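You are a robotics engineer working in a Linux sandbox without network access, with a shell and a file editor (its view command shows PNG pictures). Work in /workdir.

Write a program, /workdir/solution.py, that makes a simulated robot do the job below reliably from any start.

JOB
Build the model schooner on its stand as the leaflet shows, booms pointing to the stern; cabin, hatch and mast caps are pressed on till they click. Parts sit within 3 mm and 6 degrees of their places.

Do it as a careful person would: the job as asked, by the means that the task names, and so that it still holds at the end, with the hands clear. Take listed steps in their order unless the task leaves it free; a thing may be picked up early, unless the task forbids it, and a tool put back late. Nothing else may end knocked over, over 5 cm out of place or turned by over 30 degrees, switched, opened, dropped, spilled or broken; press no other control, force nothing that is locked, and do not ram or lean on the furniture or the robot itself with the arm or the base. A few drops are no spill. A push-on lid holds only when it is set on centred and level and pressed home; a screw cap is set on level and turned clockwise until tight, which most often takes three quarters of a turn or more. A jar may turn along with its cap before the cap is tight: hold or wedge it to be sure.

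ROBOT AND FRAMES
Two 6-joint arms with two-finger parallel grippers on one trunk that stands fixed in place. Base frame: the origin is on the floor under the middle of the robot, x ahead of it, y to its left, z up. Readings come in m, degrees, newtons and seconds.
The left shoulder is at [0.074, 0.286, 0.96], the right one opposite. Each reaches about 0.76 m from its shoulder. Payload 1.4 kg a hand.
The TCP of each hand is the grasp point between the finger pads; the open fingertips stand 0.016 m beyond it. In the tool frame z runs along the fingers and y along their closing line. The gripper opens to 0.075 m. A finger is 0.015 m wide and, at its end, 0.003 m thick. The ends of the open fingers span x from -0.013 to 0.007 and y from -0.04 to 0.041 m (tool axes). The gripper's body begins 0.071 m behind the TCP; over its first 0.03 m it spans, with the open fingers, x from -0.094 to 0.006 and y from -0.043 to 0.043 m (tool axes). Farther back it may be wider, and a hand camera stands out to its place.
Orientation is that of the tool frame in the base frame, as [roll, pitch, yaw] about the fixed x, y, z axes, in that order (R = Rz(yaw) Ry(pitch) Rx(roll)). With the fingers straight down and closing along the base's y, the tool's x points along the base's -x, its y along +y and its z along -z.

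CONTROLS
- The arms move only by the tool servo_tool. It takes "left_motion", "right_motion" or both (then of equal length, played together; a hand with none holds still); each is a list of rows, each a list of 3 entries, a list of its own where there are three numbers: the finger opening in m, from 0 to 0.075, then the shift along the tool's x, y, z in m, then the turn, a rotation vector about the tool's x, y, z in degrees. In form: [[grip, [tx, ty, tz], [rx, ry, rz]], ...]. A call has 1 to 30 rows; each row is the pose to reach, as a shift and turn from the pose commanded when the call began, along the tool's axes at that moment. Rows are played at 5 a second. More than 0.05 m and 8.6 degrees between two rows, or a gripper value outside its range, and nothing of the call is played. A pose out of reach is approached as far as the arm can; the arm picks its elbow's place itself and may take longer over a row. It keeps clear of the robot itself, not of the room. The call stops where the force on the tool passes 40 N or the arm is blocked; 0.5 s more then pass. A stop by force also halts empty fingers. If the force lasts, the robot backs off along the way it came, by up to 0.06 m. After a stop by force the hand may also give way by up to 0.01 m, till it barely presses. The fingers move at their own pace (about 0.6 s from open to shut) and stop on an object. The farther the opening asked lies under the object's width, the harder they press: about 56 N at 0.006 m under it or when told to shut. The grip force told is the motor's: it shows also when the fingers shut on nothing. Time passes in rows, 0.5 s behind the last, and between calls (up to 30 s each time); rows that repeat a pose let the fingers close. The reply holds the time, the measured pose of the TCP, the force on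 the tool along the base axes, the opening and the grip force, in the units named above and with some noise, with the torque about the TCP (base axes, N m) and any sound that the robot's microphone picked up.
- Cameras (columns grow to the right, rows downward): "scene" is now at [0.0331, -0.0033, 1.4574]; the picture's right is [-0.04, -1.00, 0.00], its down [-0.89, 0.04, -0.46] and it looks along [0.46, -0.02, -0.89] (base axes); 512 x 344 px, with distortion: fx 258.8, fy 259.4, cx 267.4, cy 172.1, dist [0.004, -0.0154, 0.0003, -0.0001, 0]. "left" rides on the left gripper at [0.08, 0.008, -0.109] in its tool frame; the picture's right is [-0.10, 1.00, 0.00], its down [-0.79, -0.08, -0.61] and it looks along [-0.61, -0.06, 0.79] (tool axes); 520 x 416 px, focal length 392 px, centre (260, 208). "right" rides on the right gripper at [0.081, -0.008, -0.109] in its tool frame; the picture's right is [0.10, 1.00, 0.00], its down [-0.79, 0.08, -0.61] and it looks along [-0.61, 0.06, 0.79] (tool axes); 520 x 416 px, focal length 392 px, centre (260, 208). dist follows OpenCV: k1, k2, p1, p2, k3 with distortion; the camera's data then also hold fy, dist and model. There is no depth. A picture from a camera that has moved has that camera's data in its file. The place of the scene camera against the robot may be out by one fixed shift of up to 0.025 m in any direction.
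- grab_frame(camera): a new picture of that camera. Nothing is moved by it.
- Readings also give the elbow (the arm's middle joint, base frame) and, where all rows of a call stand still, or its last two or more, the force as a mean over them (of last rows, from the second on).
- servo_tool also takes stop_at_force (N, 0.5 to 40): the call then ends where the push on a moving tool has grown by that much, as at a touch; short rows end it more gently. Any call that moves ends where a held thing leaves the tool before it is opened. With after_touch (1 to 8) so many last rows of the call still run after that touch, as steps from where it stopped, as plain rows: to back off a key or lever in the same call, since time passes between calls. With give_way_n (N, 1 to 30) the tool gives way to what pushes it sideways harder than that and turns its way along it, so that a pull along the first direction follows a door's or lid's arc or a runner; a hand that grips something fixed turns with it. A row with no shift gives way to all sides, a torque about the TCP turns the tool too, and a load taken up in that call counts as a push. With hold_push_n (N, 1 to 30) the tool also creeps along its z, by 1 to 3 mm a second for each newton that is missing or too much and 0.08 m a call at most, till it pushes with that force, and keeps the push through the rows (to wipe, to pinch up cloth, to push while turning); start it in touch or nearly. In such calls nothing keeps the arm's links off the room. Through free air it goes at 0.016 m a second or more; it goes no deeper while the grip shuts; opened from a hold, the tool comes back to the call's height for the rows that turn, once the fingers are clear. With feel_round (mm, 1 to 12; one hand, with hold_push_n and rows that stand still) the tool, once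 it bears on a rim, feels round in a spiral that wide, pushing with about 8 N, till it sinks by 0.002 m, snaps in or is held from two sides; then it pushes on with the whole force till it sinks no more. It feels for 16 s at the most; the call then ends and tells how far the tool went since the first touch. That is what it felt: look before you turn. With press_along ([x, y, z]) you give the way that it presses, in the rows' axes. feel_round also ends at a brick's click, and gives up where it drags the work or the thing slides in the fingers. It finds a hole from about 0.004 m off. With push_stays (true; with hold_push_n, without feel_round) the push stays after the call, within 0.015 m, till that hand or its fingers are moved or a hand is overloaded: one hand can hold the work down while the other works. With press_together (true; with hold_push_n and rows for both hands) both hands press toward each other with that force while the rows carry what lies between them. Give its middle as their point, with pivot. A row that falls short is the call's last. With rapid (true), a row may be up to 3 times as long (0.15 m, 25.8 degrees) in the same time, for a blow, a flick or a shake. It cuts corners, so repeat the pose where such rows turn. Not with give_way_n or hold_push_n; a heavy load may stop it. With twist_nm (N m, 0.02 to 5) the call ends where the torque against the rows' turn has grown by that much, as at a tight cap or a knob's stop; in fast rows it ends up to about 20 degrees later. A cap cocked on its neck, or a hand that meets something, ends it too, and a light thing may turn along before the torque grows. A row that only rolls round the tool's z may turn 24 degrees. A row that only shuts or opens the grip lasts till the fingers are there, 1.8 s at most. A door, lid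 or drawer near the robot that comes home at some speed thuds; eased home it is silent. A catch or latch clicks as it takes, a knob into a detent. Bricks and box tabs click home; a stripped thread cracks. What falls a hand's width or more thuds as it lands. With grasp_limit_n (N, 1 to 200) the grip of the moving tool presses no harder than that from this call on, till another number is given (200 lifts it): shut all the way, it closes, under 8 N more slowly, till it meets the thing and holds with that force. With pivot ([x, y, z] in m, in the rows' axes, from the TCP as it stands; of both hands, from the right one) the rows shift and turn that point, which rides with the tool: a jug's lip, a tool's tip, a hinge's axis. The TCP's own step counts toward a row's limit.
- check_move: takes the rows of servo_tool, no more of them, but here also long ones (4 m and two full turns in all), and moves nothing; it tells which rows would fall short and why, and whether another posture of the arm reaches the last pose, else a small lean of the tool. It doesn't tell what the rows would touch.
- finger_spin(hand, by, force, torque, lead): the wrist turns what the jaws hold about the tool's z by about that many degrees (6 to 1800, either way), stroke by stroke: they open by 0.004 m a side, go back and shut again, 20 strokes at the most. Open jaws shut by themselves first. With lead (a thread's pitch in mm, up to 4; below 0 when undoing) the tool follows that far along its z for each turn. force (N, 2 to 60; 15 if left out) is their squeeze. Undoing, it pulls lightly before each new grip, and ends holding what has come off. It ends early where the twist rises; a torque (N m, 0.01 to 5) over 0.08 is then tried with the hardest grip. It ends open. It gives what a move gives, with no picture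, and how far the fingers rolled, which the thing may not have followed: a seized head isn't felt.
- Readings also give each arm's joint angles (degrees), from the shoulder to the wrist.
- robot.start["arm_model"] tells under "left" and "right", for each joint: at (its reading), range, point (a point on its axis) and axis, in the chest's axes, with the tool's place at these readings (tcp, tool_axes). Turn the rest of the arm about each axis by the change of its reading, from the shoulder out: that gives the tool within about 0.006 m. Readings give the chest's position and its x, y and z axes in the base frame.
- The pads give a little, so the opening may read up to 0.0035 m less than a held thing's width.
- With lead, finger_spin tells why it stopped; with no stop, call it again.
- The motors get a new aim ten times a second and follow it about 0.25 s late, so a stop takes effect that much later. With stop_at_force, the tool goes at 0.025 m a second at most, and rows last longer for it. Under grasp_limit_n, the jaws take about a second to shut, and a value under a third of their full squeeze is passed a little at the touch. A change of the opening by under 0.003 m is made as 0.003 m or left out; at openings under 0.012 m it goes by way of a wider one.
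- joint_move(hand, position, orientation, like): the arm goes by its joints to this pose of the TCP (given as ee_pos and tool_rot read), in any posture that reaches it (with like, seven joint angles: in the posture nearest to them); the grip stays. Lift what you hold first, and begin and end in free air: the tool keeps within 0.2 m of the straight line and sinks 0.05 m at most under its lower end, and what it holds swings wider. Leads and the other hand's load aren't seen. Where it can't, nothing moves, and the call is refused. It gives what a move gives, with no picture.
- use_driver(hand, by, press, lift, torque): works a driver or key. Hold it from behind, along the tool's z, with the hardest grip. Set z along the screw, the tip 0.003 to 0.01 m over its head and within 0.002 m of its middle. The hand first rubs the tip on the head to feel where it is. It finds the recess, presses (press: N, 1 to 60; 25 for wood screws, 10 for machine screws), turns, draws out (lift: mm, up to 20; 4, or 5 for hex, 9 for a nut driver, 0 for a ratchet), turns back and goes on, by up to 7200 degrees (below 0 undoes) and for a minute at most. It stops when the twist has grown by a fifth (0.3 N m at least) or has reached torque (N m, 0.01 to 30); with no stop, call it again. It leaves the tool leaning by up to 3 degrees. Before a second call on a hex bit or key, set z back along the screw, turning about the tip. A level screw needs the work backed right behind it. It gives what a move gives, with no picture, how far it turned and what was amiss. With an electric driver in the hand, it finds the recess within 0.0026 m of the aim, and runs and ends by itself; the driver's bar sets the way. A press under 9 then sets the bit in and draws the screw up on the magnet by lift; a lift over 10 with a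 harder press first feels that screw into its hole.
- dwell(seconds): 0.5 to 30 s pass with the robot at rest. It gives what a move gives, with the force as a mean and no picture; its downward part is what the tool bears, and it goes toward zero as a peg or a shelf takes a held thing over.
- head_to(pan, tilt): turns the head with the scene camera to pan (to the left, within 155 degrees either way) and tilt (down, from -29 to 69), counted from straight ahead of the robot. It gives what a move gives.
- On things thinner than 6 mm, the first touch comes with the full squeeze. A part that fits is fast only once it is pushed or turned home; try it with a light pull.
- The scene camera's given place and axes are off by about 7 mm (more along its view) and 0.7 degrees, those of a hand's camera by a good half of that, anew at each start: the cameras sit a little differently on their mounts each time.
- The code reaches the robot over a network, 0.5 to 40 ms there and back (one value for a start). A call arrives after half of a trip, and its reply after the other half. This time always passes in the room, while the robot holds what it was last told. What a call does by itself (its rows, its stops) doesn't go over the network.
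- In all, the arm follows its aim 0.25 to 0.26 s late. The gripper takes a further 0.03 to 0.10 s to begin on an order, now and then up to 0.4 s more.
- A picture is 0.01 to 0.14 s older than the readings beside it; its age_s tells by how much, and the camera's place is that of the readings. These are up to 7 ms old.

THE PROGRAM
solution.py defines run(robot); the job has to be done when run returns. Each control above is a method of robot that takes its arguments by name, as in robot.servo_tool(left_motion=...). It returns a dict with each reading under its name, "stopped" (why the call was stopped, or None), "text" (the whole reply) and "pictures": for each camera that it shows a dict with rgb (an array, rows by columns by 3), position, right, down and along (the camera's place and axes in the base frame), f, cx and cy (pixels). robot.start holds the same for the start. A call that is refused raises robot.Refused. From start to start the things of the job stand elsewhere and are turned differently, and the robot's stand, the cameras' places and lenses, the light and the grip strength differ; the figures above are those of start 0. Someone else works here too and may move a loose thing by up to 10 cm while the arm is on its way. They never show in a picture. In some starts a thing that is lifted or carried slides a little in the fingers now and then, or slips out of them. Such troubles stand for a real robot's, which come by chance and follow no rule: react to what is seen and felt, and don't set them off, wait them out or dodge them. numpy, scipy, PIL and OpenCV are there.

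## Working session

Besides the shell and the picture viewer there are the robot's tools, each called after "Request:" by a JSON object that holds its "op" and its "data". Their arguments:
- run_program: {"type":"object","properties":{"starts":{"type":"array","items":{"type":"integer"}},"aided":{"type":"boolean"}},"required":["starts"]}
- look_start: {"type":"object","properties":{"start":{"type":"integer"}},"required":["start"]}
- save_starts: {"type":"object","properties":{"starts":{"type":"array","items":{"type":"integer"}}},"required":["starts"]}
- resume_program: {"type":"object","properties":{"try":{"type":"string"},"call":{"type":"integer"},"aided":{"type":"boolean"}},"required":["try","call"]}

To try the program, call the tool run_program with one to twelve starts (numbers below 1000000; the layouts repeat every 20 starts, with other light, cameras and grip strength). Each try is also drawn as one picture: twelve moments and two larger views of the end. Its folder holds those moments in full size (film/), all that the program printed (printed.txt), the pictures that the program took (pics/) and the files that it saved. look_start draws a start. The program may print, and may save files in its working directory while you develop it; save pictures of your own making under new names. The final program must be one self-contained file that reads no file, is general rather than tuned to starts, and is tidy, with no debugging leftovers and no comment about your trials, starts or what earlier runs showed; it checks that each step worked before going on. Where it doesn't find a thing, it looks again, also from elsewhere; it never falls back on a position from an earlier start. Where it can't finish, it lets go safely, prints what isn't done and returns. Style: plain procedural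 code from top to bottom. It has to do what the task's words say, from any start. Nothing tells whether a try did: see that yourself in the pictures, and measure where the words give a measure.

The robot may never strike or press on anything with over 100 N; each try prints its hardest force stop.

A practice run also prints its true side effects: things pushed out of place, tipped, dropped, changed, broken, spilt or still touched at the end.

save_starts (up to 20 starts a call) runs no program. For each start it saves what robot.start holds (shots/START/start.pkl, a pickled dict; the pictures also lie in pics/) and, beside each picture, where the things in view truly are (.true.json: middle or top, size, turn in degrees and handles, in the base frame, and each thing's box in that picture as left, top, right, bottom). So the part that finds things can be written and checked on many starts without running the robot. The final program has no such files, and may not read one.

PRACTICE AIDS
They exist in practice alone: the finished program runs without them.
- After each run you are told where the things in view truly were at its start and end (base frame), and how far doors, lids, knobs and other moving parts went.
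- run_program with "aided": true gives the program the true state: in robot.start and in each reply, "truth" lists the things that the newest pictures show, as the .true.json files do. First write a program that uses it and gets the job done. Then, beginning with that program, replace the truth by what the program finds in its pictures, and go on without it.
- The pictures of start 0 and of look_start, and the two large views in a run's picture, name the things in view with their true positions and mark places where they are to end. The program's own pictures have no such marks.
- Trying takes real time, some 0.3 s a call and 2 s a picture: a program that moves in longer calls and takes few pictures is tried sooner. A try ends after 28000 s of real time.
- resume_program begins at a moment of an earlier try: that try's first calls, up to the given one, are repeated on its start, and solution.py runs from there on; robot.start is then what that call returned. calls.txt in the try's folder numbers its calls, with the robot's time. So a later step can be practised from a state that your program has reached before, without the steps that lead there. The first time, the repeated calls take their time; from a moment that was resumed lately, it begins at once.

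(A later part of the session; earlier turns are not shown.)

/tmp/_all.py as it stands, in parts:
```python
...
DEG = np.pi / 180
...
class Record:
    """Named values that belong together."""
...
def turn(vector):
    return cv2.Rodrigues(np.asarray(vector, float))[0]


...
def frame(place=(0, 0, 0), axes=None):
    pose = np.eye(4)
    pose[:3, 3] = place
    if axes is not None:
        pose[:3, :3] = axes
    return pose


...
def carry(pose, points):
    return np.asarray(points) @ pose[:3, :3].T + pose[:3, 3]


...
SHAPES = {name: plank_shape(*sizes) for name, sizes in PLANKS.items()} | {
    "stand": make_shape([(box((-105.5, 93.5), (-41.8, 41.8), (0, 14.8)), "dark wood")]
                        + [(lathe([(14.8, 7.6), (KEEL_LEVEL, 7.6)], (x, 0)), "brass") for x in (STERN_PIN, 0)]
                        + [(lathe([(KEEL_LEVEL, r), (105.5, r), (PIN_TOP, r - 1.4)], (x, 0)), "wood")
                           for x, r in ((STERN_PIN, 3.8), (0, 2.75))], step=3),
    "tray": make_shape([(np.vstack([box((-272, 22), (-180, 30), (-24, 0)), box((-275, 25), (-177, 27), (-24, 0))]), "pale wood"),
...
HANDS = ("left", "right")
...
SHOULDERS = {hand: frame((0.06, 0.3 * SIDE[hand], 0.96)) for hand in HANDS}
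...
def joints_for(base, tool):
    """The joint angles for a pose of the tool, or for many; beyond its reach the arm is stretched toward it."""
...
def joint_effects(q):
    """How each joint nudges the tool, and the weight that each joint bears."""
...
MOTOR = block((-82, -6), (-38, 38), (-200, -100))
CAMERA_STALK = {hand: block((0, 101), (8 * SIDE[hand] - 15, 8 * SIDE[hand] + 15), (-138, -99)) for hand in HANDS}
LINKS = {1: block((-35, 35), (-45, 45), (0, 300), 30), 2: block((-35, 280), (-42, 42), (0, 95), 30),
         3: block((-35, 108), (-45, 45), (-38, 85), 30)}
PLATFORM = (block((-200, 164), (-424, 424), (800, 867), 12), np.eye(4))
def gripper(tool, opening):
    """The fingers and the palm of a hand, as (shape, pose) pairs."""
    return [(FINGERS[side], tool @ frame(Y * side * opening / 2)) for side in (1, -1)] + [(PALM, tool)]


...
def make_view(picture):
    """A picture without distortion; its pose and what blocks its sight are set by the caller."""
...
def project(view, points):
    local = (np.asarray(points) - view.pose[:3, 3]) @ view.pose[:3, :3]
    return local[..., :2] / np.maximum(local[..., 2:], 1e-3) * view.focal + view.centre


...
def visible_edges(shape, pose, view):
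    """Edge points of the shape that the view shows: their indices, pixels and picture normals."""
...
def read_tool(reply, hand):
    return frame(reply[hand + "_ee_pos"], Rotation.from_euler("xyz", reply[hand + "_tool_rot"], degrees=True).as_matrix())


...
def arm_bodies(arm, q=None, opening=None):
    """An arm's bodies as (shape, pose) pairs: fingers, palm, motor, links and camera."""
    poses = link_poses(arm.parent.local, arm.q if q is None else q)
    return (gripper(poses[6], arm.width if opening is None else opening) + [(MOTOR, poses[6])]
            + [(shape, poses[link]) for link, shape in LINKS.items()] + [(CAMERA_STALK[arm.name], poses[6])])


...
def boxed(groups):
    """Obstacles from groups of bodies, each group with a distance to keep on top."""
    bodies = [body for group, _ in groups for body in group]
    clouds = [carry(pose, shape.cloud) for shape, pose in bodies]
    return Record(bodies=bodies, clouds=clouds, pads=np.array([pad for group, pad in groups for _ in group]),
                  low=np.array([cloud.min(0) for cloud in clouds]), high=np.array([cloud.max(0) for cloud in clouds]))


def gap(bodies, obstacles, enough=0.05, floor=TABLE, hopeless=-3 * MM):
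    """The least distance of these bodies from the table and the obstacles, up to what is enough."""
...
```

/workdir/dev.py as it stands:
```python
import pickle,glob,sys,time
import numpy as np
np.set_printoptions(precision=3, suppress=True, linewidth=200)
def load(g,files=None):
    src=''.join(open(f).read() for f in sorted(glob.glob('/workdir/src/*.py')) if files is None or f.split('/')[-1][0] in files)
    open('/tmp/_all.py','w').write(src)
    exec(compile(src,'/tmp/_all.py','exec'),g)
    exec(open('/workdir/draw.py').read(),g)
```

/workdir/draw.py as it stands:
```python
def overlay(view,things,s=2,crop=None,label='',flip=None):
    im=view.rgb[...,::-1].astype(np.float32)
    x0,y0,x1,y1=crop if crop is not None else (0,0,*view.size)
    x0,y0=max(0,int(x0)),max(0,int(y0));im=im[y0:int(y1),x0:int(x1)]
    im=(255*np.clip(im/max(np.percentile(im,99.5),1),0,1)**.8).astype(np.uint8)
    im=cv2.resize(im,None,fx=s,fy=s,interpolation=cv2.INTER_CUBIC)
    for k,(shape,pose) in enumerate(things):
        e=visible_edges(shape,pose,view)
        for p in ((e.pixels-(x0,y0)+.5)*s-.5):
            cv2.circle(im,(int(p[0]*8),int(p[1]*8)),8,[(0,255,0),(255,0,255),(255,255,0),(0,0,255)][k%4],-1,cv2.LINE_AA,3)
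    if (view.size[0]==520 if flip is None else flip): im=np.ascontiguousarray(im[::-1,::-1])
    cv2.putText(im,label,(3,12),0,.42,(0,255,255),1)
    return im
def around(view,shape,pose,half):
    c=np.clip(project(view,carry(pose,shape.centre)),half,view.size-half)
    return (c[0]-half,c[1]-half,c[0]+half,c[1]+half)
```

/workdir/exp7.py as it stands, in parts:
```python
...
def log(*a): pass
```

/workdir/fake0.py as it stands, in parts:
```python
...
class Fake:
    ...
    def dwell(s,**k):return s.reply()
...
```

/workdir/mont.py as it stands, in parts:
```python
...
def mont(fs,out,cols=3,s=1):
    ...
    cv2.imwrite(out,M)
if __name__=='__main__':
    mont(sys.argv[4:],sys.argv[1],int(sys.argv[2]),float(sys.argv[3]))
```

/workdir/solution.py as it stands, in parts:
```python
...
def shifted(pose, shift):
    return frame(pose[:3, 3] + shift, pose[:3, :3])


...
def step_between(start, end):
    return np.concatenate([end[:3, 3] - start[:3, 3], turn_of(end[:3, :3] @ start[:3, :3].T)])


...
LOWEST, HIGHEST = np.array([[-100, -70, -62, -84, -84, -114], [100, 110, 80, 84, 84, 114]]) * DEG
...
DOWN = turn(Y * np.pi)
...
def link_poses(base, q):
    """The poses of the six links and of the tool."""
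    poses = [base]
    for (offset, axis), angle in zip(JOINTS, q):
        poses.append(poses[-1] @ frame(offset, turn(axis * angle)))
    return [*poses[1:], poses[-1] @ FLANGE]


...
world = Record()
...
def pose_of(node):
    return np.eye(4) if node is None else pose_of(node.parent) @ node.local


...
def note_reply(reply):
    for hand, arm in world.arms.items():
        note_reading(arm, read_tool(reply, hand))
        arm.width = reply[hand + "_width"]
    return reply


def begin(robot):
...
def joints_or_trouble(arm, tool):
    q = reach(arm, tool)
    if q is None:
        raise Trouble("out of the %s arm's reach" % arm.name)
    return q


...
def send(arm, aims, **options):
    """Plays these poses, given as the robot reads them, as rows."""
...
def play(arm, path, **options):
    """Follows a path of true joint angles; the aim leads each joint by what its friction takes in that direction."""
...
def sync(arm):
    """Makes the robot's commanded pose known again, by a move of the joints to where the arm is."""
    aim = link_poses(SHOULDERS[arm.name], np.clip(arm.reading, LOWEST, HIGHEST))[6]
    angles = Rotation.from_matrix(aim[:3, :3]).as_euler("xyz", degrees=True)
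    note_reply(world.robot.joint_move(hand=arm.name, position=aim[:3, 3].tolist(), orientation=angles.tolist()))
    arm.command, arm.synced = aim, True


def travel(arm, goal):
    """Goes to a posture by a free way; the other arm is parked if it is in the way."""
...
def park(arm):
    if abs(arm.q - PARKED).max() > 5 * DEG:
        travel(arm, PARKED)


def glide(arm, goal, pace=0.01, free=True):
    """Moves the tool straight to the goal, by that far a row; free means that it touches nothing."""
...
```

Request:
{"op": "run_program", "data": {"starts": [101,102,106], "aided": true}}

```text
start 101: the program ran to its end; ended at 346 s after 236 calls; force stops 0; side effects: none; picture: runs/012_start101/film.png
truly, at the start (base frame, m): model stand middle [0.546, -0.09, 0.794], turned 80.0 degrees; black keel middle [0.296, -0.14, 0.746], turned 74.0 degrees; red hull plank middle [0.409, -0.214, 0.746], turned -96.0 degrees; white hull plank middle [0.66, 0.26, 0.746], turned -107.0 degrees; yellow hull plank middle [0.536, 0.208, 0.746], turned -86.0 degrees; blue hull plank middle [0.406, 0.2, 0.746], turned -93.0 degrees; model deck middle [0.301, 0.192, 0.745], turned -90.0 degrees; model helm middle [0.332, -0.299, 0.747], turned 44.0 degrees; model cask middle [0.285, -0.314, 0.747], turned 133.0 degrees; model cask middle [0.614, -0.35, 0.753], turned 40.0 degrees; model bowsprit middle [0.44, -0.599, 0.746], turned -114.0 degrees; jib sail middle [0.55, -0.496, 0.815], turned -92.0 degrees; model mast middle [0.555, -0.361, 0.817], turned -92.0 degrees; model mast middle [0.553, -0.416, 0.817], turned -92.0 degrees; large gaff sail middle [0.464, -0.384, 0.817], turned -116.0 degrees; small gaff sail middle [0.486, -0.491, 0.813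], turned -92.0 degrees
truly, at the end (base frame, m): model stand middle [0.546, -0.09, 0.794], turned 80.0 degrees; black keel middle [0.296, -0.14, 0.746], turned 74.0 degrees; red hull plank middle [0.409, -0.214, 0.746], turned -96.0 degrees; white hull plank middle [0.66, 0.26, 0.746], turned -107.0 degrees; yellow hull plank middle [0.536, 0.208, 0.746], turned -86.0 degrees; blue hull plank middle [0.406, 0.2, 0.746], turned -93.0 degrees; model deck middle [0.301, 0.192, 0.745], turned -90.0 degrees; model helm middle [0.332, -0.299, 0.747], turned 44.0 degrees; model cask middle [0.285, -0.314, 0.747], turned 133.0 degrees; model cask middle [0.614, -0.35, 0.753], turned 40.0 degrees; jib sail middle [0.55, -0.496, 0.815], turned -92.0 degrees; model mast middle [0.555, -0.361, 0.817], turned -92.0 degrees; model mast middle [0.553, -0.416, 0.817], turned -92.0 degrees; large gaff sail middle [0.464, -0.384, 0.817], turned -116.0 degrees; small gaff sail middle [0.486, -0.491, 0.813], turned -92.0 degrees; model cabin middle [0.289, -0.166, 0.761], turned -150.0 degrees

start 102: the program ran to its end; ended at 352 s after 236 calls; force stops 0; side effects: none; picture: runs/012_start102/film.png
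truly, at the start (base frame, m): model stand middle [0.55, -0.032, 0.794], turned -76.0 degrees; black keel middle [0.318, -0.044, 0.746], turned -93.0 degrees; red hull plank middle [0.391, -0.06, 0.746], turned 78.0 degrees; white hull plank middle [0.743, 0.316, 0.746], turned -23.0 degrees; yellow hull plank middle [0.557, 0.314, 0.746], turned -94.0 degrees; blue hull plank middle [0.451, 0.319, 0.746], turned -93.0 degrees; model deck middle [0.335, 0.34, 0.745], turned -93.0 degrees; model helm middle [0.607, -0.261, 0.747], turned -97.0 degrees; model cask middle [0.454, 0.001, 0.753], turned -50.0 degrees; model cask middle [0.493, -0.475, 0.753], turned -162.0 degrees; model bowsprit middle [0.478, -0.212, 0.746], turned -50.0 degrees; jib sail middle [0.555, -0.416, 0.815], turned -94.0 degrees; model mast middle [0.564, -0.281, 0.817], turned -94.0 degrees; model mast middle [0.561, -0.336, 0.817], turned -94.0 degrees; large gaff sail middle [0.53, -0.324, 0.817], turned -95.0 degrees; small gaff sail middle [0.491, -0.408, 0.813], turned -94.0 degrees
truly, at the end (base frame, m): model stand middle [0.55, -0.032, 0.794], turned -76.0 degrees; black keel middle [0.318, -0.044, 0.746], turned -93.0 degrees; red hull plank middle [0.391, -0.06, 0.746], turned 78.0 degrees; white hull plank middle [0.743, 0.316, 0.746], turned -23.0 degrees; yellow hull plank middle [0.557, 0.314, 0.746], turned -94.0 degrees; blue hull plank middle [0.451, 0.319, 0.746], turned -93.0 degrees; model deck middle [0.335, 0.34, 0.745], turned -93.0 degrees; model helm middle [0.607, -0.261, 0.747], turned -97.0 degrees; model cask middle [0.454, 0.001, 0.753], turned -50.0 degrees; model cask middle [0.493, -0.475, 0.753], turned -162.0 degrees; model bowsprit middle [0.478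, -0.212, 0.746], turned -50.0 degrees; jib sail middle [0.555, -0.416, 0.815], turned -94.0 degrees; model mast middle [0.564, -0.281, 0.817], turned -94.0 degrees; model mast middle [0.561, -0.336, 0.817], turned -94.0 degrees; large gaff sail middle [0.53, -0.324, 0.817], turned -95.0 degrees; small gaff sail middle [0.491, -0.408, 0.813], turned -94.0 degrees

start 106: the program ran to its end; ended at 344 s after 236 calls; force stops 0; side effects: none; picture: runs/012_start106/film.png
truly, at the start (base frame, m): model stand middle [0.575, -0.094, 0.794], turned 49.0 degrees; black keel middle [0.355, -0.18, 0.746], turned 2.0 degrees; red hull plank middle [0.415, 0.054, 0.746], turned -112.0 degrees; white hull plank middle [0.673, 0.235, 0.746], turned 81.0 degrees; yellow hull plank middle [0.537, 0.334, 0.746], turned -87.0 degrees; blue hull plank middle [0.442, 0.361, 0.746], turned -98.0 degrees; model deck middle [0.348, 0.387, 0.745], turned -92.0 degrees; model helm middle [0.429, 0.033, 0.759], turned 120.0 degrees; model cask middle [0.585, -0.411, 0.753], turned 22.0 degrees; model cask middle [0.444, -0.097, 0.753], turned 55.0 degrees; model bowsprit middle [0.359, -0.463, 0.746], turned 132.0 degrees; jib sail middle [0.527, -0.392, 0.815], turned -96.0 degrees; model mast middle [0.541, -0.257, 0.817], turned -96.0 degrees; model mast middle [0.535, -0.312, 0.817], turned -96.0 degrees; large gaff sail middle [0.474, -0.278, 0.817], turned -96.0 degrees; small gaff sail middle [0.463, -0.382, 0.813], turned -96.0 degrees
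truly, at the end (base frame, m): model stand middle [0.575, -0.094, 0.794], turned 49.0 degrees; black keel middle [0.355, -0.18, 0.746], turned 2.0 degrees; red hull plank middle [0.415, 0.054, 0.746], turned -112.0 degrees; white hull plank middle [0.673, 0.235, 0.746], turned 81.0 degrees; yellow hull plank middle [0.537, 0.334, 0.746], turned -87.0 degrees; blue hull plank middle [0.442, 0.361, 0.746], turned -98.0 degrees; model deck middle [0.348, 0.387, 0.745], turned -92.0 degrees; model helm middle [0.429, 0.033, 0.759], turned 120.0 degrees; model cask middle [0.585, -0.411, 0.753], turned 22.0 degrees; model cask middle [0.444, -0.097, 0.753], turned 55.0 degrees; model bowsprit middle [0.359, -0.463, 0.746], turned 132.0 degrees; jib sail middle [0.527, -0.392, 0.815], turned -96.0 degrees; model mast middle [0.541, -0.257, 0.817], turned -96.0 degrees; model mast middle [0.535, -0.312, 0.817], turned -96.0 degrees; large gaff sail middle [0.474, -0.278, 0.817], turned -96.0 degrees; small gaff sail middle [0.463, -0.382, 0.813], turned -96.0 degrees
```

```bash
cd /workdir; export OMP_NUM_THREADS=1 OPENBLAS_NUM_THREADS=1
cat > t25.py <<'E'
import dev;dev.load(globals());from dev import *
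np.set_printoptions(precision=2,suppress=True,linewidth=220,floatmode='fixed',sign=' ')
D=[pickle.load(open(f,'rb')) for f in sorted(glob.glob('runs/012_*/fr.pkl'))]
sg=np.array([1,1,1,-1,1,1])
for n in 'ABCDEFGHI':
    M=[];S=[[],[]];C=[[],[]]
    for d in D:
        for h in HANDS:
            r=[x for x in d if x[0]==n and x[2]==h];lead=np.array([x[3]-x[4] for x in r]);J=joint_effects(r[0][3])[0]
            M.append(lead[1:].mean(0)/DEG*sg)
            for k,l in enumerate((lead[1:7],lead[7:])): S[k].append(l.var(0,ddof=1));C[k].append((l@J.T).var(0,ddof=1))
    f=lambda v:np.sqrt(np.mean(v,0))
    print(n,'mean',np.mean(M,0),'sd same',f(S[0])/DEG,'sd var',f(S[1])/DEG,'mm',f(C[0])[:3]*1000,f(C[1])[:3]*1000)
d=D[0]
for h in HANDS[:1]:
  for n in('stair1',):
    r=[x for x in d if x[0]==n and x[2]==h]
    for x in r: print(n,(x[3]-r[0][3])[0].round(3)/DEG*1,(x[4]-r[0][3])/DEG*sg)
r=[x for x in d if x[0]=='dwell' and x[2]=='left'];print([(x[4]-r[0][4])/DEG for x in r])
P=sorted([(x[1],*((x[4]-x[3])/DEG*sg)) for d in D for x in d if x[0]=='pulse'])
P=np.array(P)
for lo in np.arange(-1.6,1.6,.2):
    m=P[(P[:,0]>=lo)&(P[:,0]<lo+.2)]
    if len(m): print('%.1f'%(lo+.1),len(m),m[:,1:].mean(0),m[:,1:].std(0))
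E
python t25.py
```

```text
A mean [ 0.15  0.55  0.25  0.19  0.42  0.16] sd same [ 0.07  0.17  0.20  0.16  0.11  0.11] sd var [ 0.09  0.13  0.14  0.14  0.12  0.14] mm [ 0.46  0.43  0.73] [ 0.45  0.62  0.91]
B mean [ 0.23  0.71  0.32  0.16  0.32  0.22] sd same [ 0.13  0.20  0.40  0.26  0.13  0.15] sd var [ 0.14  0.17  0.37  0.28  0.14  0.19] mm [ 0.97  0.79  1.12] [ 0.86  0.86  1.29]
C mean [ 0.18  0.63  0.31  0.24  0.34  0.25] sd same [ 0.13  0.21  0.26  0.23  0.16  0.16] sd var [ 0.11  0.19  0.26  0.21  0.14  0.14] mm [ 0.73  0.66  0.91] [ 0.77  0.60  0.77]
D mean [ 0.25  0.49  0.28  0.14  0.30  0.20] sd same [ 0.14  0.14  0.25  0.26  0.11  0.16] sd var [ 0.10  0.22  0.24  0.26  0.14  0.14] mm [ 0.60  0.85  1.12] [ 0.82  0.64  1.39]
E mean [ 0.17  0.74  0.30  0.19  0.33  0.20] sd same [ 0.17  0.22  0.37  0.29  0.16  0.20] sd var [ 0.17  0.22  0.37  0.28  0.12  0.17] mm [ 1.07  0.91  1.28] [ 1.06  1.13  1.19]
F mean [ 0.02 -0.02 -0.20 -0.08  0.00 -0.02] sd same [ 0.08  0.19  0.25  0.20  0.09  0.10] sd var [ 0.11  0.20  0.27  0.20  0.10  0.13] mm [ 0.87  0.46  1.26] [ 0.92  0.64  1.02]
G mean [ 0.62  0.95  0.57  0.57  0.60  0.57] sd same [ 0.07  0.12  0.20  0.15  0.10  0.11] sd var [ 0.08  0.15  0.24  0.15  0.13  0.12] mm [ 0.72  0.44  0.71] [ 0.91  0.50  0.94]
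H mean [ 0.19  0.63  0.20  0.25  0.38  0.21] sd same [ 0.10  0.18  0.24  0.19  0.16  0.15] sd var [ 0.11  0.13  0.23  0.20  0.12  0.13] mm [ 0.49  0.43  0.78] [ 0.62  0.72  0.92]
I mean [ 0.23  0.66  0.41  0.22  0.31  0.24] sd same [ 0.11  0.18  0.35  0.23  0.10  0.15] sd var [ 0.12  0.22  0.38  0.28  0.13  0.17] mm [ 1.04  0.79  0.87] [ 0.84  0.78  1.30]
stair1 0.0 [ 0.17  0.60  0.08  0.25  0.21  0.30]
stair1 0.11459155902616465 [ 0.31  0.66  0.04  0.27  0.19  0.34]
stair1 0.17188733853924698 [ 0.19  0.49  0.14  0.27  0.32  0.33]
stair1 0.2864788975654116 [ 0.28  0.49  0.15  0.19  0.25  0.39]
stair1 0.40107045659157625 [ 0.40  0.51  0.14  0.20  0.30  0.32]
stair1 0.5156620156177408 [ 0.43  0.51  0.20  0.21  0.51  0.43]
stair1 0.5729577951308232 [ 0.42  0.54  0.26  0.30  0.52  0.42]
stair1 0.6875493541569879 [ 0.51  0.60  0.28  0.37  0.57  0.49]
stair1 0.8021409131831525 [ 0.69  0.56  0.27  0.22  0.55  0.63]
stair1 0.9167324722093172 [ 0.64  0.53  0.33  0.30  0.83  0.68]
stair1 0.9740282517223996 [ 0.74  0.53  0.67  0.46  0.73  0.90]
stair1 1.088619810748564 [ 0.91  0.56  0.82  0.62  0.84  1.04]
stair1 1.2032113697747289 [ 0.89  0.55  0.93  0.76  1.20  1.11]
stair1 1.3178029288008934 [ 1.11  0.69  0.78  0.73  1.23  1.21]
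stair1 1.3750987083139758 [ 1.40  0.57  1.35  1.21  1.18  1.44]
stair1 1.4896902673401402 [ 1.42  1.00  1.27  1.04  1.22  1.49]
stair1 1.604281826366305 [ 1.56  1.00  1.32  1.10  1.14  1.60]
stair1 1.7188733853924696 [ 1.55  1.12  1.53  1.35  1.58  1.67]
stair1 1.776169164905552 [ 1.82  1.10  1.60  1.52  1.51  1.82]
stair1 1.8907607239317168 [ 1.92  1.11  1.85  1.66  1.64  1.89]
stair1 2.0053522829578814 [ 1.83  1.42  1.86  1.72  1.94  1.96]
stair1 2.1199438419840457 [ 2.04  1.52  1.86  1.73  1.96  2.04]
stair1 2.177239621497128 [ 2.11  1.54  1.89  1.79  1.92  2.10]
stair1 2.291831180523293 [ 2.23  1.51  2.48  2.19  2.23  2.18]
stair1 2.4064227395494577 [ 2.37  1.55  2.57  2.45  2.13  2.39]
stair1 2.521014298575622 [ 2.31  2.01  2.43  2.14  2.26  2.28]
stair1 2.5783100780887045 [ 2.46  1.97  2.49  2.13  2.52  2.48]
stair1 2.6929016371148693 [ 2.54  2.03  2.42  2.14  2.47  2.71]
stair1 2.807493196141034 [ 2.64  2.07  2.47  2.32  2.49  2.73]
stair1 2.922084755167198 [ 2.73  2.06  2.74  2.58  2.49  2.72]
[array([ 0.00,  0.00,  0.00,  0.00,  0.00,  0.00]), array([ 0.00,  0.00,  0.00,  0.00,  0.00,  0.00]), array([ 0.00,  0.00,  0.00,  0.00,  0.00,  0.00]), array([ 0.00,  0.00,  0.00,  0.00,  0.00,  0.00])]
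-1.5 26 [-0.09 -0.33 -0.14 -0.01 -0.27 -0.21] [ 0.14  0.28  0.32  0.29  0.11  0.14]
-1.3 12 [-0.02 -0.19 -0.13 -0.07 -0.14 -0.19] [ 0.11  0.22  0.18  0.16  0.07  0.13]
-1.1 18 [-0.07 -0.07 -0.04  0.04 -0.14 -0.23] [ 0.12  0.12  0.23  0.25  0.11  0.12]
-0.9 18 [-0.00 -0.05 -0.01 -0.03 -0.11 -0.18] [ 0.07  0.09  0.11  0.17  0.06  0.11]
-0.7 22 [ 0.02 -0.00 -0.09 -0.08 -0.07 -0.12] [ 0.07  0.07  0.17  0.22  0.10  0.10]
-0.5 18 [-0.02 -0.03  0.02  0.03 -0.09 -0.07] [ 0.07  0.07  0.07  0.10  0.09  0.11]
-0.3 6 [-0.04  0.02 -0.08 -0.13 -0.00 -0.03] [ 0.09  0.05  0.10  0.13  0.05  0.06]
0.3 6 [-0.07 -0.01  0.19  0.19  0.03 -0.01] [ 0.07  0.05  0.15  0.10  0.08  0.05]
0.5 24 [-0.03 -0.00  0.12  0.09  0.06  0.00] [ 0.08  0.09  0.19  0.15  0.09  0.09]
0.7 28 [-0.04  0.03  0.18  0.11  0.12  0.06] [ 0.09  0.07  0.18  0.18  0.10  0.13]
0.9 18 [ 0.01  0.05  0.30  0.23  0.11  0.06] [ 0.12  0.12  0.20  0.19  0.10  0.14]
1.1 22 [ 0.03  0.16  0.25  0.03  0.09  0.11] [ 0.12  0.17  0.25  0.27  0.09  0.13]
1.3 12 [ 0.07  0.27  0.37  0.11  0.15  0.13] [ 0.12  0.17  0.28  0.25  0.12  0.19]
1.5 10 [ 0.03  0.31  0.47  0.10  0.17  0.19] [ 0.09  0.15  0.37  0.16  0.12  0.12]
```

```bash
cd /workdir; export OMP_NUM_THREADS=1 OPENBLAS_NUM_THREADS=1
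cat > t26.py <<'E'
import dev;dev.load(globals());from dev import *
np.set_printoptions(precision=3,suppress=True,linewidth=220,floatmode='fixed',sign=' ')
for f in sorted(glob.glob('runs/011_*/log.pkl')):
  L=pickle.load(open(f,'rb'))
  for h in HANDS:
    A=[];B=[];G=[]
    for l in L[1:]:
        r=l['reply']
        if l['call']!='servo_tool' or h+'_motion' not in l['kw'] or r['stopped'] or 'hold_push_n' in l['kw']: continue
        g,t,w=l['kw'][h+'_motion'][-1];q=joints_for(SHOULDERS[h],l['command'][h]@frame(t,turn(np.radians(w))));m=joints_for(SHOULDERS[h],read_tool(r,h))
        J,g=joint_effects(m);A.append(q-m);B.append(-J.T@np.r_[r[h+'_force'],r[h+'_wrist_torque']]);G.append(g)
    A,B,G=map(np.array,(A,B,G))
    if len(A)<15: continue
    out=[]
    for j in range(6):
        M=np.c_[A[:,j],np.ones(len(A)),G[:,j]];c=np.linalg.lstsq(M,B[:,j],rcond=None)[0];out.append([*c,np.std(B[:,j]-M@c),np.std(B[:,j])])
    print(f,h,len(A));print(np.array(out).T)
E
python t26.py; python - <<'E'
import pickle
L=pickle.load(open('runs/011_start106/log.pkl','rb'))
for l in L:
    if 'hold_push_n' in l.get('kw',{}): print(l['reply']['text']);break
E
```

```text
runs/011_start101/log.pkl right 31
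[[20.192 30.881 17.125 17.029  7.715  5.871]
 [ 0.054 -0.205  0.427 -0.073 -0.022 -0.002]
 [ 0.000  0.010 -0.132 -0.051  0.252 -0.766]
 [ 0.314  0.528  0.725  0.551  0.122  0.098]
 [ 0.323  0.653  0.749  0.574  0.135  0.103]]
runs/011_start102/log.pkl left 60
[[46.179 15.875 56.010 -0.880  7.353 -0.152]
 [ 0.006 -0.067 -1.313 -0.083  0.007  0.004]
 [ 0.000  0.013  0.245  0.072  0.049  0.272]
 [ 0.319  0.883  0.709  0.615  0.118  0.102]
 [ 0.363  0.910  0.890  0.615  0.132  0.102]]
runs/011_start102/log.pkl right 74
[[-11.059  -3.839  22.728 -12.700   8.438   8.923]
 [  0.048   0.540  -0.132   0.045  -0.010  -0.021]
 [  0.000  -0.052   0.009   0.122  -0.077  -0.270]
 [  0.391   0.549   0.727   0.700   0.116   0.131]
 [  0.392   0.572   0.789   0.717   0.128   0.139]]
runs/011_start106/log.pkl left 43
[[ 16.996  -6.581  43.798 -12.445  -0.675   3.038]
 [ -0.027   0.100   1.155  -0.366  -0.001  -0.001]
 [  0.000   0.004  -0.220   0.169   0.095  -0.871]
 [  0.271   0.583   0.714   0.529   0.111   0.110]
 [  0.283   0.601   0.862   0.647   0.111   0.114]]
runs/011_start106/log.pkl right 57
[[28.326 -3.966 36.148 -8.800  5.347  0.557]
 [ 0.023 -0.123 -0.333 -0.154 -0.007 -0.010]
 [ 0.000  0.022  0.065  0.209  0.175 -3.234]
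 [ 0.260  0.426  0.491  0.496  0.095  0.057]
 [ 0.277  0.434  0.642  0.505  0.099  0.060]]
runs/011_start109/log.pkl left 82
[[ 16.280  18.654  49.030 -11.473   2.800   4.004]
 [ -0.053   0.288   0.999  -0.091  -0.034   0.004]
 [  0.000  -0.017  -0.195  -0.134   0.246   1.028]
 [  0.261   0.812   0.693   0.537   0.091   0.063]
 [  0.264   0.850   0.879   0.548   0.092   0.066]]
clock: 238.0
left_ee_pos: [0.6585, 0.2382, 0.7705]
left_tool_rot: [-148.1, 16.4, -108.0]
left_force: [4.5, -0.4, 3.6]
left_wrist_torque: [0.05, -0.03, -0.01]
left_width: 0.0
left_grasp_force: 43.2
left_joint angles: [3.6, 60.0, 0.0, 70.4, 14.5, 95.8, 69.1]
left_elbow: [0.3079, 0.2839, 1.0919]
right_ee_pos: [0.5183, -0.1703, 0.8242]
right_tool_rot: [-179.7, 26.6, -135.5]
right_force: [2.4, 1.0, 0.2]
right_wrist_torque: [-0.04, -0.04, -0.01]
right_width: 0.0655
right_grasp_force: 0.1
right_joint angles: [13.7, 39.1, 0.0, 89.2, 28.4, 77.0, -28.0]
right_elbow: [0.2408, -0.2561, 1.165]
left joints allow a turn about the tool's z of: [190.0, -40.0]
chest position: [0.0, -0.0001, 0.9601]
chest axes: [[1.0, 0.0, 0.0], [0.0, 1.0, 0.0], [0.0, 0.0, 1.0]]
head pan, tilt: [4.1, 56.5]
```

```bash
cd /workdir; export OMP_NUM_THREADS=1 OPENBLAS_NUM_THREADS=1
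cat > exp8.py <<'E'


def run(robot):
    import pickle
    begin(robot);L,R=world.arms.values();world.fitted={};out=[];K=np.array([80,80,80,10,10,10.])
    np.set_printoptions(precision=1, suppress=True, linewidth=200)
    for a in (L,R): park(a)
    for a,p,turns in ((L,(.40,.125),[(0,-5,0),(-30,-25,0),(-30,-10,22)]),(R,(.33,-.195),[(0,-5,0),(20,-25,-15)])):
      for yaw,tilt,roll in turns:
        a.opening=0;T=frame((*p,.80),turn(Z*yaw*DEG)@turn(Y*tilt*DEG)@turn(X*roll*DEG)@DOWN)
        travel(a,joints_or_trouble(a,shifted(T,Z*.05)));glide(a,T)
        for k in range(1,16):
            glide(a,shifted(T,-Z*.005*k),free=False)
            if pose_of(a)[2,3]>T[2,3]-.005*k+.005: break
        q=a.reading.copy();P=link_poses(SHOULDERS[a.name],q)[6];J=joint_effects(q)[0];tip=P[:3,:3]@(Z*.016);last=np.zeros(3)
        for F in ((0,0,-3),(0,0,-6),(0,0,-10),(0,3,-10),(0,-3,-10),(3,0,-10),(-3,0,-10),(0,0,-15),(0,0,-22),(0,0,-10),(0,0,0)):
            F=np.array(F,float);qs=[q+J.T@np.r_[f,np.cross(tip,f)]/K for f in np.linspace(last,F,7)[1:]];last=F
            if (qs[-1]>HIGHEST).any(): print('limit',qs[-1]/DEG)
            r=send(a,[link_poses(SHOULDERS[a.name],x)[6] for x in qs]);r2=note_reply(robot.dwell(seconds=3))
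            W=np.r_[r2[a.name+'_force'],r2[a.name+'_wrist_torque']]
            out.append((a.name,qs[-1],a.reading.copy(),W));print(F,W[:3],step_between(P,read_tool(r2,a.name))*(1e3,1e3,1e3,57,57,57),r['stopped'] or '')
            if r['stopped']: break
        if not a.synced: play(a,[joints_or_trouble(a,shifted(pose_of(a),Z*.03))]*2);sync(a)
        glide(a,shifted(T,Z*.05),free=False)
      park(a)
    pickle.dump(out,open('k.pkl','wb'));print('\n'*2100)
def log(*a): pass
E
cat src/*.py exp8.py > solution.py; sed -i 's/stopped=None,text=.., *//; ' /dev/null; timeout 100 python fake0.py 2 2>&1 | tail -3
```

```text
    W=np.r_[r2[a.name+'_force'],r2[a.name+'_wrist_torque']]
            ~~^^^^^^^^^^^^^^^^^
KeyError: 'left_force'sed: couldn't edit /dev/null: not a regular file
```

Request:
{"op": "run_program", "data": {"starts": [102,122], "aided": true}}

```text
start 102: the program crashed; ended at 386 s after 179 calls; force stops 0; side effects: none; picture: runs/013_start102/film.png
truly, at the start (base frame, m): model stand middle [0.55, -0.032, 0.794], turned -76.0 degrees; black keel middle [0.318, -0.044, 0.746], turned -93.0 degrees; red hull plank middle [0.391, -0.06, 0.746], turned 78.0 degrees; white hull plank middle [0.743, 0.316, 0.746], turned -23.0 degrees; yellow hull plank middle [0.557, 0.314, 0.746], turned -94.0 degrees; blue hull plank middle [0.451, 0.319, 0.746], turned -93.0 degrees; model deck middle [0.335, 0.34, 0.745], turned -93.0 degrees; model helm middle [0.607, -0.261, 0.747], turned -97.0 degrees; model cask middle [0.454, 0.001, 0.753], turned -50.0 degrees; model cask middle [0.493, -0.475, 0.753], turned -162.0 degrees; model bowsprit middle [0.478, -0.212, 0.746], turned -50.0 degrees; jib sail middle [0.555,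 -0.416, 0.815], turned -94.0 degrees; model mast middle [0.564, -0.281, 0.817], turned -94.0 degrees; model mast middle [0.561, -0.336, 0.817], turned -94.0 degrees; large gaff sail middle [0.53, -0.324, 0.817], turned -95.0 degrees; small gaff sail middle [0.491, -0.408, 0.813], turned -94.0 degrees
truly, at the end (base frame, m): model stand middle [0.55, -0.032, 0.794], turned -76.0 degrees; black keel middle [0.318, -0.044, 0.746], turned -93.0 degrees; red hull plank middle [0.391, -0.06, 0.746], turned 78.0 degrees; white hull plank middle [0.743, 0.316, 0.746], turned -23.0 degrees; yellow hull plank middle [0.557, 0.314, 0.746], turned -94.0 degrees; blue hull plank middle [0.451, 0.319, 0.746], turned -93.0 degrees; model deck middle [0.335, 0.34, 0.745], turned -93.0 degrees; model helm middle [0.607, -0.261, 0.747], turned -97.0 degrees; model cask middle [0.454, 0.001, 0.753], turned -50.0 degrees; model cask middle [0.493, -0.475, 0.753], turned -162.0 degrees; model bowsprit middle [0.478, -0.212, 0.746], turned -50.0 degrees; jib sail middle [0.555, -0.416, 0.815], turned -94.0 degrees; model mast middle [0.564, -0.281, 0.817], turned -94.0 degrees; model mast middle [0.561, -0.336, 0.817], turned -94.0 degrees; large gaff sail middle [0.53, -0.324, 0.817], turned -95.0 degrees; small gaff sail middle [0.491, -0.408, 0.813], turned -94.0 degrees
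0.1  0.3 -0. ] 
[  0.  -3. -10.] [-0.2  2.1  8.7] [-1.2 -2.6 -1.  -0.6  0.2 -0.5] 
[  3.   0. -10.] [-2.3  1.5  8.4] [ 0.4  0.1 -0.7 -0.2  0.   0.1] 
[ -3.   0. -10.] [ 2.8 -0.8  8.6] [-3.1 -1.3 -1.4 -0.2  0.7 -0.4] 
[  0.   0. -15.] [ 0.2 -0.2 13.8] [-0.9 -0.7 -2.3 -0.3  0.4 -0.2] 
[  0.   0. -22.] [-0.7  0.5 19.6] [-1.8 -1.3 -3.5 -0.4  0.6 -0.3] 
[  0.   0. -10.] [-1.2 -0.1  8.9] [-0.8 -0.8 -1.4 -0.2  0.4 -0.2] 
[0. 0. 0.] [ 0.5 -1.   0.8] [ 0.3  0.6  1.   0.1  0.  -0.2] 
[ 0.  0. -3.] [0.3 0.7 4.7] [ 0.4 -0.2  0.  -0.1 -0.1 -0.1] 
[ 0.  0. -6.] [-0.5 -0.6  5.8] [ 0.2  0.   0.  -0.2 -0.1 -0. ] 
[  0.   0. -10.] [-0.1 -0.4 10.8] [ 0.2 -0.3 -0.1 -0.2 -0.1 -0. ] 
[  0.   3. -10.] [ 0.  -3.1 12.1] [-0.4  1.8  0.2  0.3  0.   0.1] 
[  0.  -3. -10.] [-1.   2.6  9.1] [ 0.4 -1.9  0.  -0.3  0.  -0.1] 
[  3.   0. -10.] [-3.2 -0.6 10.8] [ 1.3 -0.6  0.  -0.1 -0.3 -0.2] 
[ -3.   0. -10.] [ 2.7  0.4 10. ] [-2.  -0.1  0.4 -0.1  0.3  0.3] 
[  0.   0. -15.] [ 0.2  0.5 15.9] [-0.1 -0.3 -0.1 -0.1 -0.1  0.1] 
[  0.   0. -22.] [-0.8 -0.6 22.9] [-0.3 -0.4 -0.1 -0.2 -0.2  0.2] 
[  0.   0. -10.] [-1.7 -0.6  9.7] [ 0.1 -0.8  0.1 -0.  -0.1  0. ] 
[0. 0. 0.] [0.2 0.5 1.3] [-0.2  0.3  0.2  0.1 -0.1  0.1] 
[ 0.  0. -3.] [0.5 0.4 4.2] [-0.6  0.5  0.2 -0.1 -0.   0.2] 
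[ 0.  0. -6.] [1.1 0.7 5.8] [-0.8  0.1  0.   0.1  0.1  0.1] 
[  0.   0. -10.] [-0.6 -0.3  8.8] [-1.2  0.4 -0.1  0.   0.2  0.2] 
[  0.   3. -10.] [-1.8 -1.6 11.5] [-1.5  2.3 -0.3  0.3  0.2  0.3] 
[  0.  -3. -10.] [-0.4  3.1 10.4] [-0.8 -1.5  0.1 -0.4  0.1  0.1] 
[  3.   0. -10.] [-4.  -1.  10.5] [-0.2  0.6 -0.1  0.1  0.   0. ] 
[ -3.   0. -10.] [ 0.  -0.2 11. ] [-1.6  0.3 -0.2 -0.   0.3  0.2] 
[  0.   0. -15.] [-2.6  0.3 16.9] [-1.2  0.7 -0.3 -0.   0.3  0.2] 
[  0.   0. -22.] [-3.   0.2 19. ] [-1.6  0.3 -0.4 -0.1  0.4  0.2] 
[  0.   0. -10.] [-1.9  0.7  9.6] [-0.6  1.1  0.  -0.2 -0.1  0.3] 
[0. 0. 0.] [ 0.   0.2 -0.7] [12.4  5.1  4.1  0.4 -2.9  0. ] 
Traceback (most recent call last):
  File "solution.py", line 1715, in run
    park(a)
    ~~~~^^^
  File "solution.py", line 1041, in park
    travel(arm, PARKED)
    ~~~~~~^^^^^^^^^^^^^
  File "solution.py", line 1036, in travel
    raise Trouble("the %s arm didn't get where it was sent" % arm.name)
<run_path>.Trouble: the right arm didn't get where it was sent

start 122: the program crashed; ended at 382 s after 179 calls; force stops 0; side effects: none; picture: runs/013_start122/film.png
truly, at the start (base frame, m): model stand middle [0.55, -0.032, 0.794], turned -76.0 degrees; black keel middle [0.318, -0.044, 0.746], turned -93.0 degrees; red hull plank middle [0.391, -0.06, 0.746], turned 78.0 degrees; white hull plank middle [0.743, 0.316, 0.746], turned -23.0 degrees; yellow hull plank middle [0.557, 0.314, 0.746], turned -94.0 degrees; blue hull plank middle [0.451, 0.319, 0.746], turned -93.0 degrees; model deck middle [0.335, 0.34, 0.745], turned -93.0 degrees; model helm middle [0.607, -0.261, 0.747], turned -97.0 degrees; model cask middle [0.454, 0.001, 0.753], turned -50.0 degrees; model cask middle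 [0.493, -0.475, 0.753], turned -162.0 degrees; model bowsprit middle [0.478, -0.212, 0.746], turned -50.0 degrees; jib sail middle [0.555, -0.416, 0.815], turned -94.0 degrees; model mast middle [0.564, -0.281, 0.817], turned -94.0 degrees; model mast middle [0.561, -0.336, 0.817], turned -94.0 degrees; large gaff sail middle [0.53, -0.324, 0.817], turned -95.0 degrees; small gaff sail middle [0.491, -0.408, 0.813], turned -94.0 degrees
truly, at the end (base frame, m): model stand middle [0.55, -0.032, 0.794], turned -76.0 degrees; black keel middle [0.318, -0.044, 0.746], turned -93.0 degrees; red hull plank middle [0.391, -0.06, 0.746], turned 78.0 degrees; white hull plank middle [0.743, 0.316, 0.746], turned -23.0 degrees; yellow hull plank middle [0.557, 0.314, 0.746], turned -94.0 degrees; blue hull plank middle [0.451, 0.319, 0.746], turned -93.0 degrees; model deck middle [0.335, 0.34, 0.745], turned -93.0 degrees; model helm middle [0.607, -0.261, 0.747], turned -97.0 degrees; model cask middle [0.454, 0.001, 0.753], turned -50.0 degrees; model cask middle [0.493, -0.475, 0.753], turned -162.0 degrees; model bowsprit middle [0.478, -0.212, 0.746], turned -50.0 degrees; jib sail middle [0.555, -0.416, 0.815], turned -94.0 degrees; model mast middle [0.564, -0.281, 0.817], turned -94.0 degrees; model mast middle [0.561, -0.336, 0.817], turned -94.0 degrees; large gaff sail middle [0.53, -0.324, 0.817], turned -95.0 degrees; small gaff sail middle [0.491, -0.408, 0.813], turned -94.0 degrees
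-0. ] 
[  0.  -3. -10.] [ 0.4  0.8 10. ] [-1.4 -3.4 -1.3 -0.6  0.1 -0.5] 
[  3.   0. -10.] [-4.2  1.2  9.4] [-0.1 -0.7 -0.9 -0.4 -0.  -0. ] 
[ -3.   0. -10.] [ 2.5 -0.5  9.4] [-3.5 -2.2 -1.5 -0.3  0.7 -0.5] 
[  0.   0. -15.] [-0.4  0.3 13.5] [-1.2 -1.4 -2.3 -0.5  0.4 -0.3] 
[  0.   0. -22.] [-0.2  0.1 19.5] [-1.8 -1.8 -3.5 -0.5  0.5 -0.3] 
[  0.   0. -10.] [ 0.2 -0.4 10.2] [-0.9 -1.5 -1.4 -0.3  0.3 -0.1] 
[0. 0. 0.] [-1.2  0.1  0.6] [-0.  -0.1  0.8  0.1 -0.   0. ] 
[ 0.  0. -3.] [ 0.5 -0.1  2.7] [ 0.   0.   0.1  0.  -0.1  0. ] 
[ 0.  0. -6.] [-0.9 -0.2  4.8] [ 0.1 -0.3  0.1 -0.  -0.   0. ] 
[  0.   0. -10.] [-0.2  0.4  8.8] [ 0.1 -0.5  0.  -0.  -0.   0. ] 
[  0.   3. -10.] [-0.1 -3.7  9.5] [-0.3  1.9  0.1  0.4  0.2  0.1] 
[  0.  -3. -10.] [-0.6  2.8 10.3] [ 0.5 -1.7 -0.1 -0.2 -0.  -0.1] 
[  3.   0. -10.] [-1.7  0.1 10.5] [ 1.1 -0.8 -0.2  0.1 -0.2 -0.1] 
[ -3.   0. -10.] [ 2.1 -0.3 10.7] [-1.8 -0.2  0.2 -0.   0.4  0.2] 
[  0.   0. -15.] [ 0.7 -0.2 16.1] [ 0.  -0.1 -0.1 -0.1 -0.1  0.1] 
[  0.   0. -22.] [-1.1 -1.1 21.5] [ 0.  -0.4 -0.2 -0.1 -0.  -0. ] 
[  0.   0. -10.] [-1.   0.1 11.5] [ 0.1 -0.4  0.1 -0.  -0.   0. ] 
[0. 0. 0.] [0.2 0.6 1.3] [ 0.3 -0.1  0.2  0.1  0.   0.1] 
[ 0.  0. -3.] [ 0.2 -0.5  2.9] [-0.8  0.   0.1 -0.2  0.2  0.2] 
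[ 0.  0. -6.] [-1.2 -1.3  5.6] [-1.2  0.  -0.  -0.1  0.3  0.2] 
[  0.   0. -10.] [-1.1  0.3 11.3] [-1.8  0.2 -0.2  0.   0.4  0.4] 
[  0.   3. -10.] [-2.2 -2.8 11.8] [-2.   1.5 -0.4  0.2  0.7  0.5] 
[  0.  -3. -10.] [-0.6  1.9  9.5] [-1.2 -2.  -0.  -0.6  0.3  0.1] 
[  3.   0. -10.] [-4.2 -1.1 10. ] [-0.7 -0.2 -0.3 -0.1  0.3  0.3] 
[ -3.   0. -10.] [ 1.2  0.6 10.2] [-1.8 -0.5 -0.3 -0.2  0.6  0.4] 
[  0.   0. -15.] [-3.2 -0.6 15.9] [-1.5 -0.5 -0.4 -0.1  0.4  0.3] 
[  0.   0. -22.] [-2.1  0.2 18.5] [-1.8 -0.8 -0.5 -0.1  0.5  0.3] 
[  0.   0. -10.] [-2.4  0.6  9. ] [-0.8 -0.2 -0.2 -0.1  0.1  0.4] 
[0. 0. 0.] [ 0.4 -0.5 -1.4] [13.5  4.4  4.8  0.5 -3.2  0.2] 
Traceback (most recent call last):
  File "solution.py", line 1715, in run
    park(a)
    ~~~~^^^
  File "solution.py", line 1041, in park
    travel(arm, PARKED)
    ~~~~~~^^^^^^^^^^^^^
  File "solution.py", line 1036, in travel
    raise Trouble("the %s arm didn't get where it was sent" % arm.name)
<run_path>.Trouble: the right arm didn't get where it was sent
```

```bash
cd /workdir; export OMP_NUM_THREADS=1 OPENBLAS_NUM_THREADS=1
cat > t27.py <<'E'
import dev;dev.load(globals());from dev import *
np.set_printoptions(precision=2,suppress=True,linewidth=220,floatmode='fixed',sign=' ')
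E
grep -n -A14 limit runs/013_start102/printed.txt | head -20; head -24 runs/013_start102/printed.txt; tail -5 runs/013_start102/calls.txt | cut -c1-300
```

```text
[ 0.  0. -3.] [-1.2 -0.6  2.7] [-0.1  0.3  0.8  0.1  0.1  0. ] 
[ 0.  0. -6.] [ 1.9 -0.7  5.8] [ 0.  -0.1  0.3  0.1 -0.   0. ] 
[  0.   0. -10.] [ 3.  -2.7 11.8] [ 0.1  0.2 -0.3  0.1 -0.   0. ] 
[  0.   3. -10.] [ 0.1 -2.7  9.5] [ 0.2  2.4 -0.5  0.4 -0.   0.1] 
[  0.  -3. -10.] [-1.7  2.9  9.6] [-0.9 -2.  -0.2 -0.2  0.1 -0.2] 
[  3.   0. -10.] [-3.8  0.4  8.8] [ 1.2  1.3 -0.2  0.2 -0.2  0.1] 
[ -3.   0. -10.] [1.7 0.4 7.8] [-2.6 -0.2 -0.4  0.1  0.6 -0.3] 
[  0.   0. -15.] [-1.5 -0.6 13. ] [-0.2  0.3 -1.2  0.2  0.1 -0.2] 
[  0.   0. -22.] [ 2.2 -0.8 20. ] [ 0.   0.3 -2.4  0.2  0.1 -0.2] 
[  0.   0. -10.] [-1.1  0.1  9.6] [-0.2 -0.1 -0.6  0.1 -0.  -0.2] 
[0. 0. 0.] [-1.5  0.4  0.2] [-0.4  0.1  1.5  0.   0.2 -0.1] 
[ 0.  0. -3.] [ 0.3 -0.1  2.6] [-0.1  0.2  0.5  0.   0.  -0.1] 
[ 0.  0. -6.] [-0.1  0.4  5.6] [-0.4  0.3 -0.1  0.1  0.2 -0.1] 
[  0.   0. -10.] [0.3 0.8 7.2] [-1.1  0.3 -0.8  0.1  0.3 -0.1] 
[  0.   3. -10.] [ 0.2 -3.4  9.2] [-1.4  2.8 -1.1  0.4  0.3  0.2] 
[  0.  -3. -10.] [-0.8  1.8  8.9] [-1.8 -2.1 -0.3 -0.3  0.2 -0.3] 
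[  3.   0. -10.] [-2.7 -0.1  8.7] [ 0.2  1.2 -0.3  0.2 -0.1  0.2] 
[ -3.   0. -10.] [ 4.1 -2.6  9.2] [-3.9 -0.5 -1.3  0.1  0.7 -0.4] 
[  0.   0. -15.] [-0.8 -0.2 12.8] [-2.4  1.5 -1.8  0.2  0.6 -0.1] 
[  0.   0. -22.] [ 0.2 -1.5 18.6] [-3.8  2.  -3.4  0.5  1.  -0.1] 
[  0.   0. -10.] [-0.2 -0.4  9.2] [-1.1  0.1 -0.6  0.2  0.3 -0.2] 
[0. 0. 0.] [-1.1  0.9  2.6] [0.1 0.1 0.8 0.  0.  0. ] 
[ 0.  0. -3.] [-0.6  0.4  2.7] [ 0.2  0.3  0.4 -0.   0.1 -0.1] 
[ 0.  0. -6.] [ 0.8 -0.5  7.5] [-0.2 -0.7 -0.3 -0.2  0.2 -0.2] 
175 374.6 s dwell
176 376.4 s servo_tool
177 379.9 s dwell
178 382.4 s servo_tool
179 385.8 s servo_tool
```

```bash
cd /workdir; export OMP_NUM_THREADS=1 OPENBLAS_NUM_THREADS=1
cat >> t27.py <<'E'
K=np.array([80,80,80,10,10,10.])
T=frame((.33,-.195,.755),turn(Z*20*DEG)@turn(Y*-25*DEG)@turn(X*-15*DEG)@DOWN);B=shifted(SHOULDERS['right'],(-.013,0,.004))
q=joints_for(B,T);q[3]+=4*DEG;J=joint_effects(q)[0];tip=T[:3,:3]@Z*.016
for f in (0,10,15,22):
    x=q+J.T@np.r_[0,0,-f,np.cross(tip,-f*Z)]/K;P=link_poses(SHOULDERS['right'],x)
    b=gripper(P[6],0)+[(MOTOR,P[6])]+[(s,P[l]) for l,s in LINKS.items()]+[(CAMERA_STALK['right'],P[6])]
    print(f,x/DEG,P[6][:3,3],[round(gap([k],boxed([([PLATFORM],0)]),.2,0)*1000) for k in b])
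E
python t27.py
```

```text
0 [ 29.32  23.21  50.79  -2.40 -18.76   8.92] [ 0.33 -0.20  0.75] [84, 99, 81, 73, 62, 55, 65, 17]
10 [ 29.32  25.12  51.96  -0.20 -15.92   9.54] [ 0.30 -0.21  0.73] [72, 84, 70, 63, 59, 50, 56, 0]
15 [ 29.32  26.08  52.55   0.90 -14.50   9.85] [ 0.29 -0.21  0.73] [66, 77, 60, 61, 59, 48, 51, -8]
22 [ 29.32  27.42  53.37   2.43 -12.51  10.28] [ 0.27 -0.21  0.72] [57, 65, 51, 54, 58, 44, 45, -19]
```

```bash
cd /workdir; export OMP_NUM_THREADS=1 OPENBLAS_NUM_THREADS=1
cat mont.py; cat > shv.py <<'E'
"""shv.py RUN scale cols n[:half] ...  -> v/a.png (overlay of the believed state on logged pictures)"""
import dev;dev.load(globals());from dev import *
from mont import mont
def shot_view(s):
    v=make_view(dict(rgb=s['rgb'],f=s['focal'],cx=s['centre'][0]+.5,cy=s['centre'][1]+.5,position=s['pose'][:3,3],right=s['pose'][:3,0],down=s['pose'][:3,1],along=s['pose'][:3,2]))
    v.own=[]
    for h,(base,q,w) in s['arms'].items():
        b=arm_bodies(Record(parent=Record(local=base),name=h,q=q,width=w));v.own+=b[:3] if h==s['hand'] else b
    return v
def draw(s,scale,half=None,bare=False):
    v=shot_view(s);T=[(SHAPES[n],p,m) for n,p,m in s['things']];main=[t for t in T if t[2]] or T[:1]
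    crop=None
    if half: c=np.clip(project(v,carry(main[0][1],main[0][0].centre*(.3 if main[0][0].radius>.04 else 1))),half,v.size-half);crop=(c[0]-half,c[1]-half,c[0]+half,c[1]+half)
    im=overlay(v,[],scale,crop,flip=False);x0,y0=(int(crop[0]),int(crop[1])) if crop else (0,0)
    for t in ([] if bare else T):
        v.blockers=v.own+[u[:2] for u in T if u is not t]
        for p in (visible_edges(t[0],t[1],v).pixels-(x0,y0)+.5)*scale-.5: cv2.circle(im,(int(p[0]*8),int(p[1]*8)),7,(0,255,0) if t[2] else (255,0,255),-1,cv2.LINE_AA,3)
    if s['hand']!='scene': im=np.ascontiguousarray(im[::-1,::-1])
    cv2.putText(im,'%d %s %s'%(s['n'],s['what'],s['thing']),(3,12),0,.42,(0,255,255),1);return im
if __name__=='__main__':
    ims=[];scale=float(sys.argv[1]);cols=int(sys.argv[2])
    for a in sys.argv[3:]:
        if '_start' in a: S={s['n']:s for s in pickle.load(open('runs/'+a+'/shots.pkl','rb'))};continue
        n,*h=a.rstrip('b').split(':');ims.append(draw(S[int(n)],scale,int(h[0]) if h else None,a.endswith('b')))
    mont(ims,'v/a.png',cols)
E
python shv.py 1 3 011_start109 21 22 23 011_start102 24 25 35
```

```text
import sys,cv2,numpy as np
def mont(fs,out,cols=3,s=1):
    ims=[cv2.imread(f) if isinstance(f,str) else f for f in fs]
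    ims=[cv2.resize(i,None,fx=s,fy=s,interpolation=cv2.INTER_CUBIC) for i in ims]
    h=max(i.shape[0] for i in ims);w=max(i.shape[1] for i in ims)
    rows=(len(ims)+cols-1)//cols
    M=np.zeros((rows*h,cols*w,3),np.uint8)
    for k,i in enumerate(ims):
        M[k//cols*h:k//cols*h+i.shape[0],k%cols*w:k%cols*w+i.shape[1]]=i
        if isinstance(fs[k],str): cv2.putText(M,fs[k][-24:],(k%cols*w+3,k//cols*h+14),0,0.45,(0,255,255),1)
    cv2.imwrite(out,M)
if __name__=='__main__':
    mont(sys.argv[4:],sys.argv[1],int(sys.argv[2]),float(sys.argv[3]))
```

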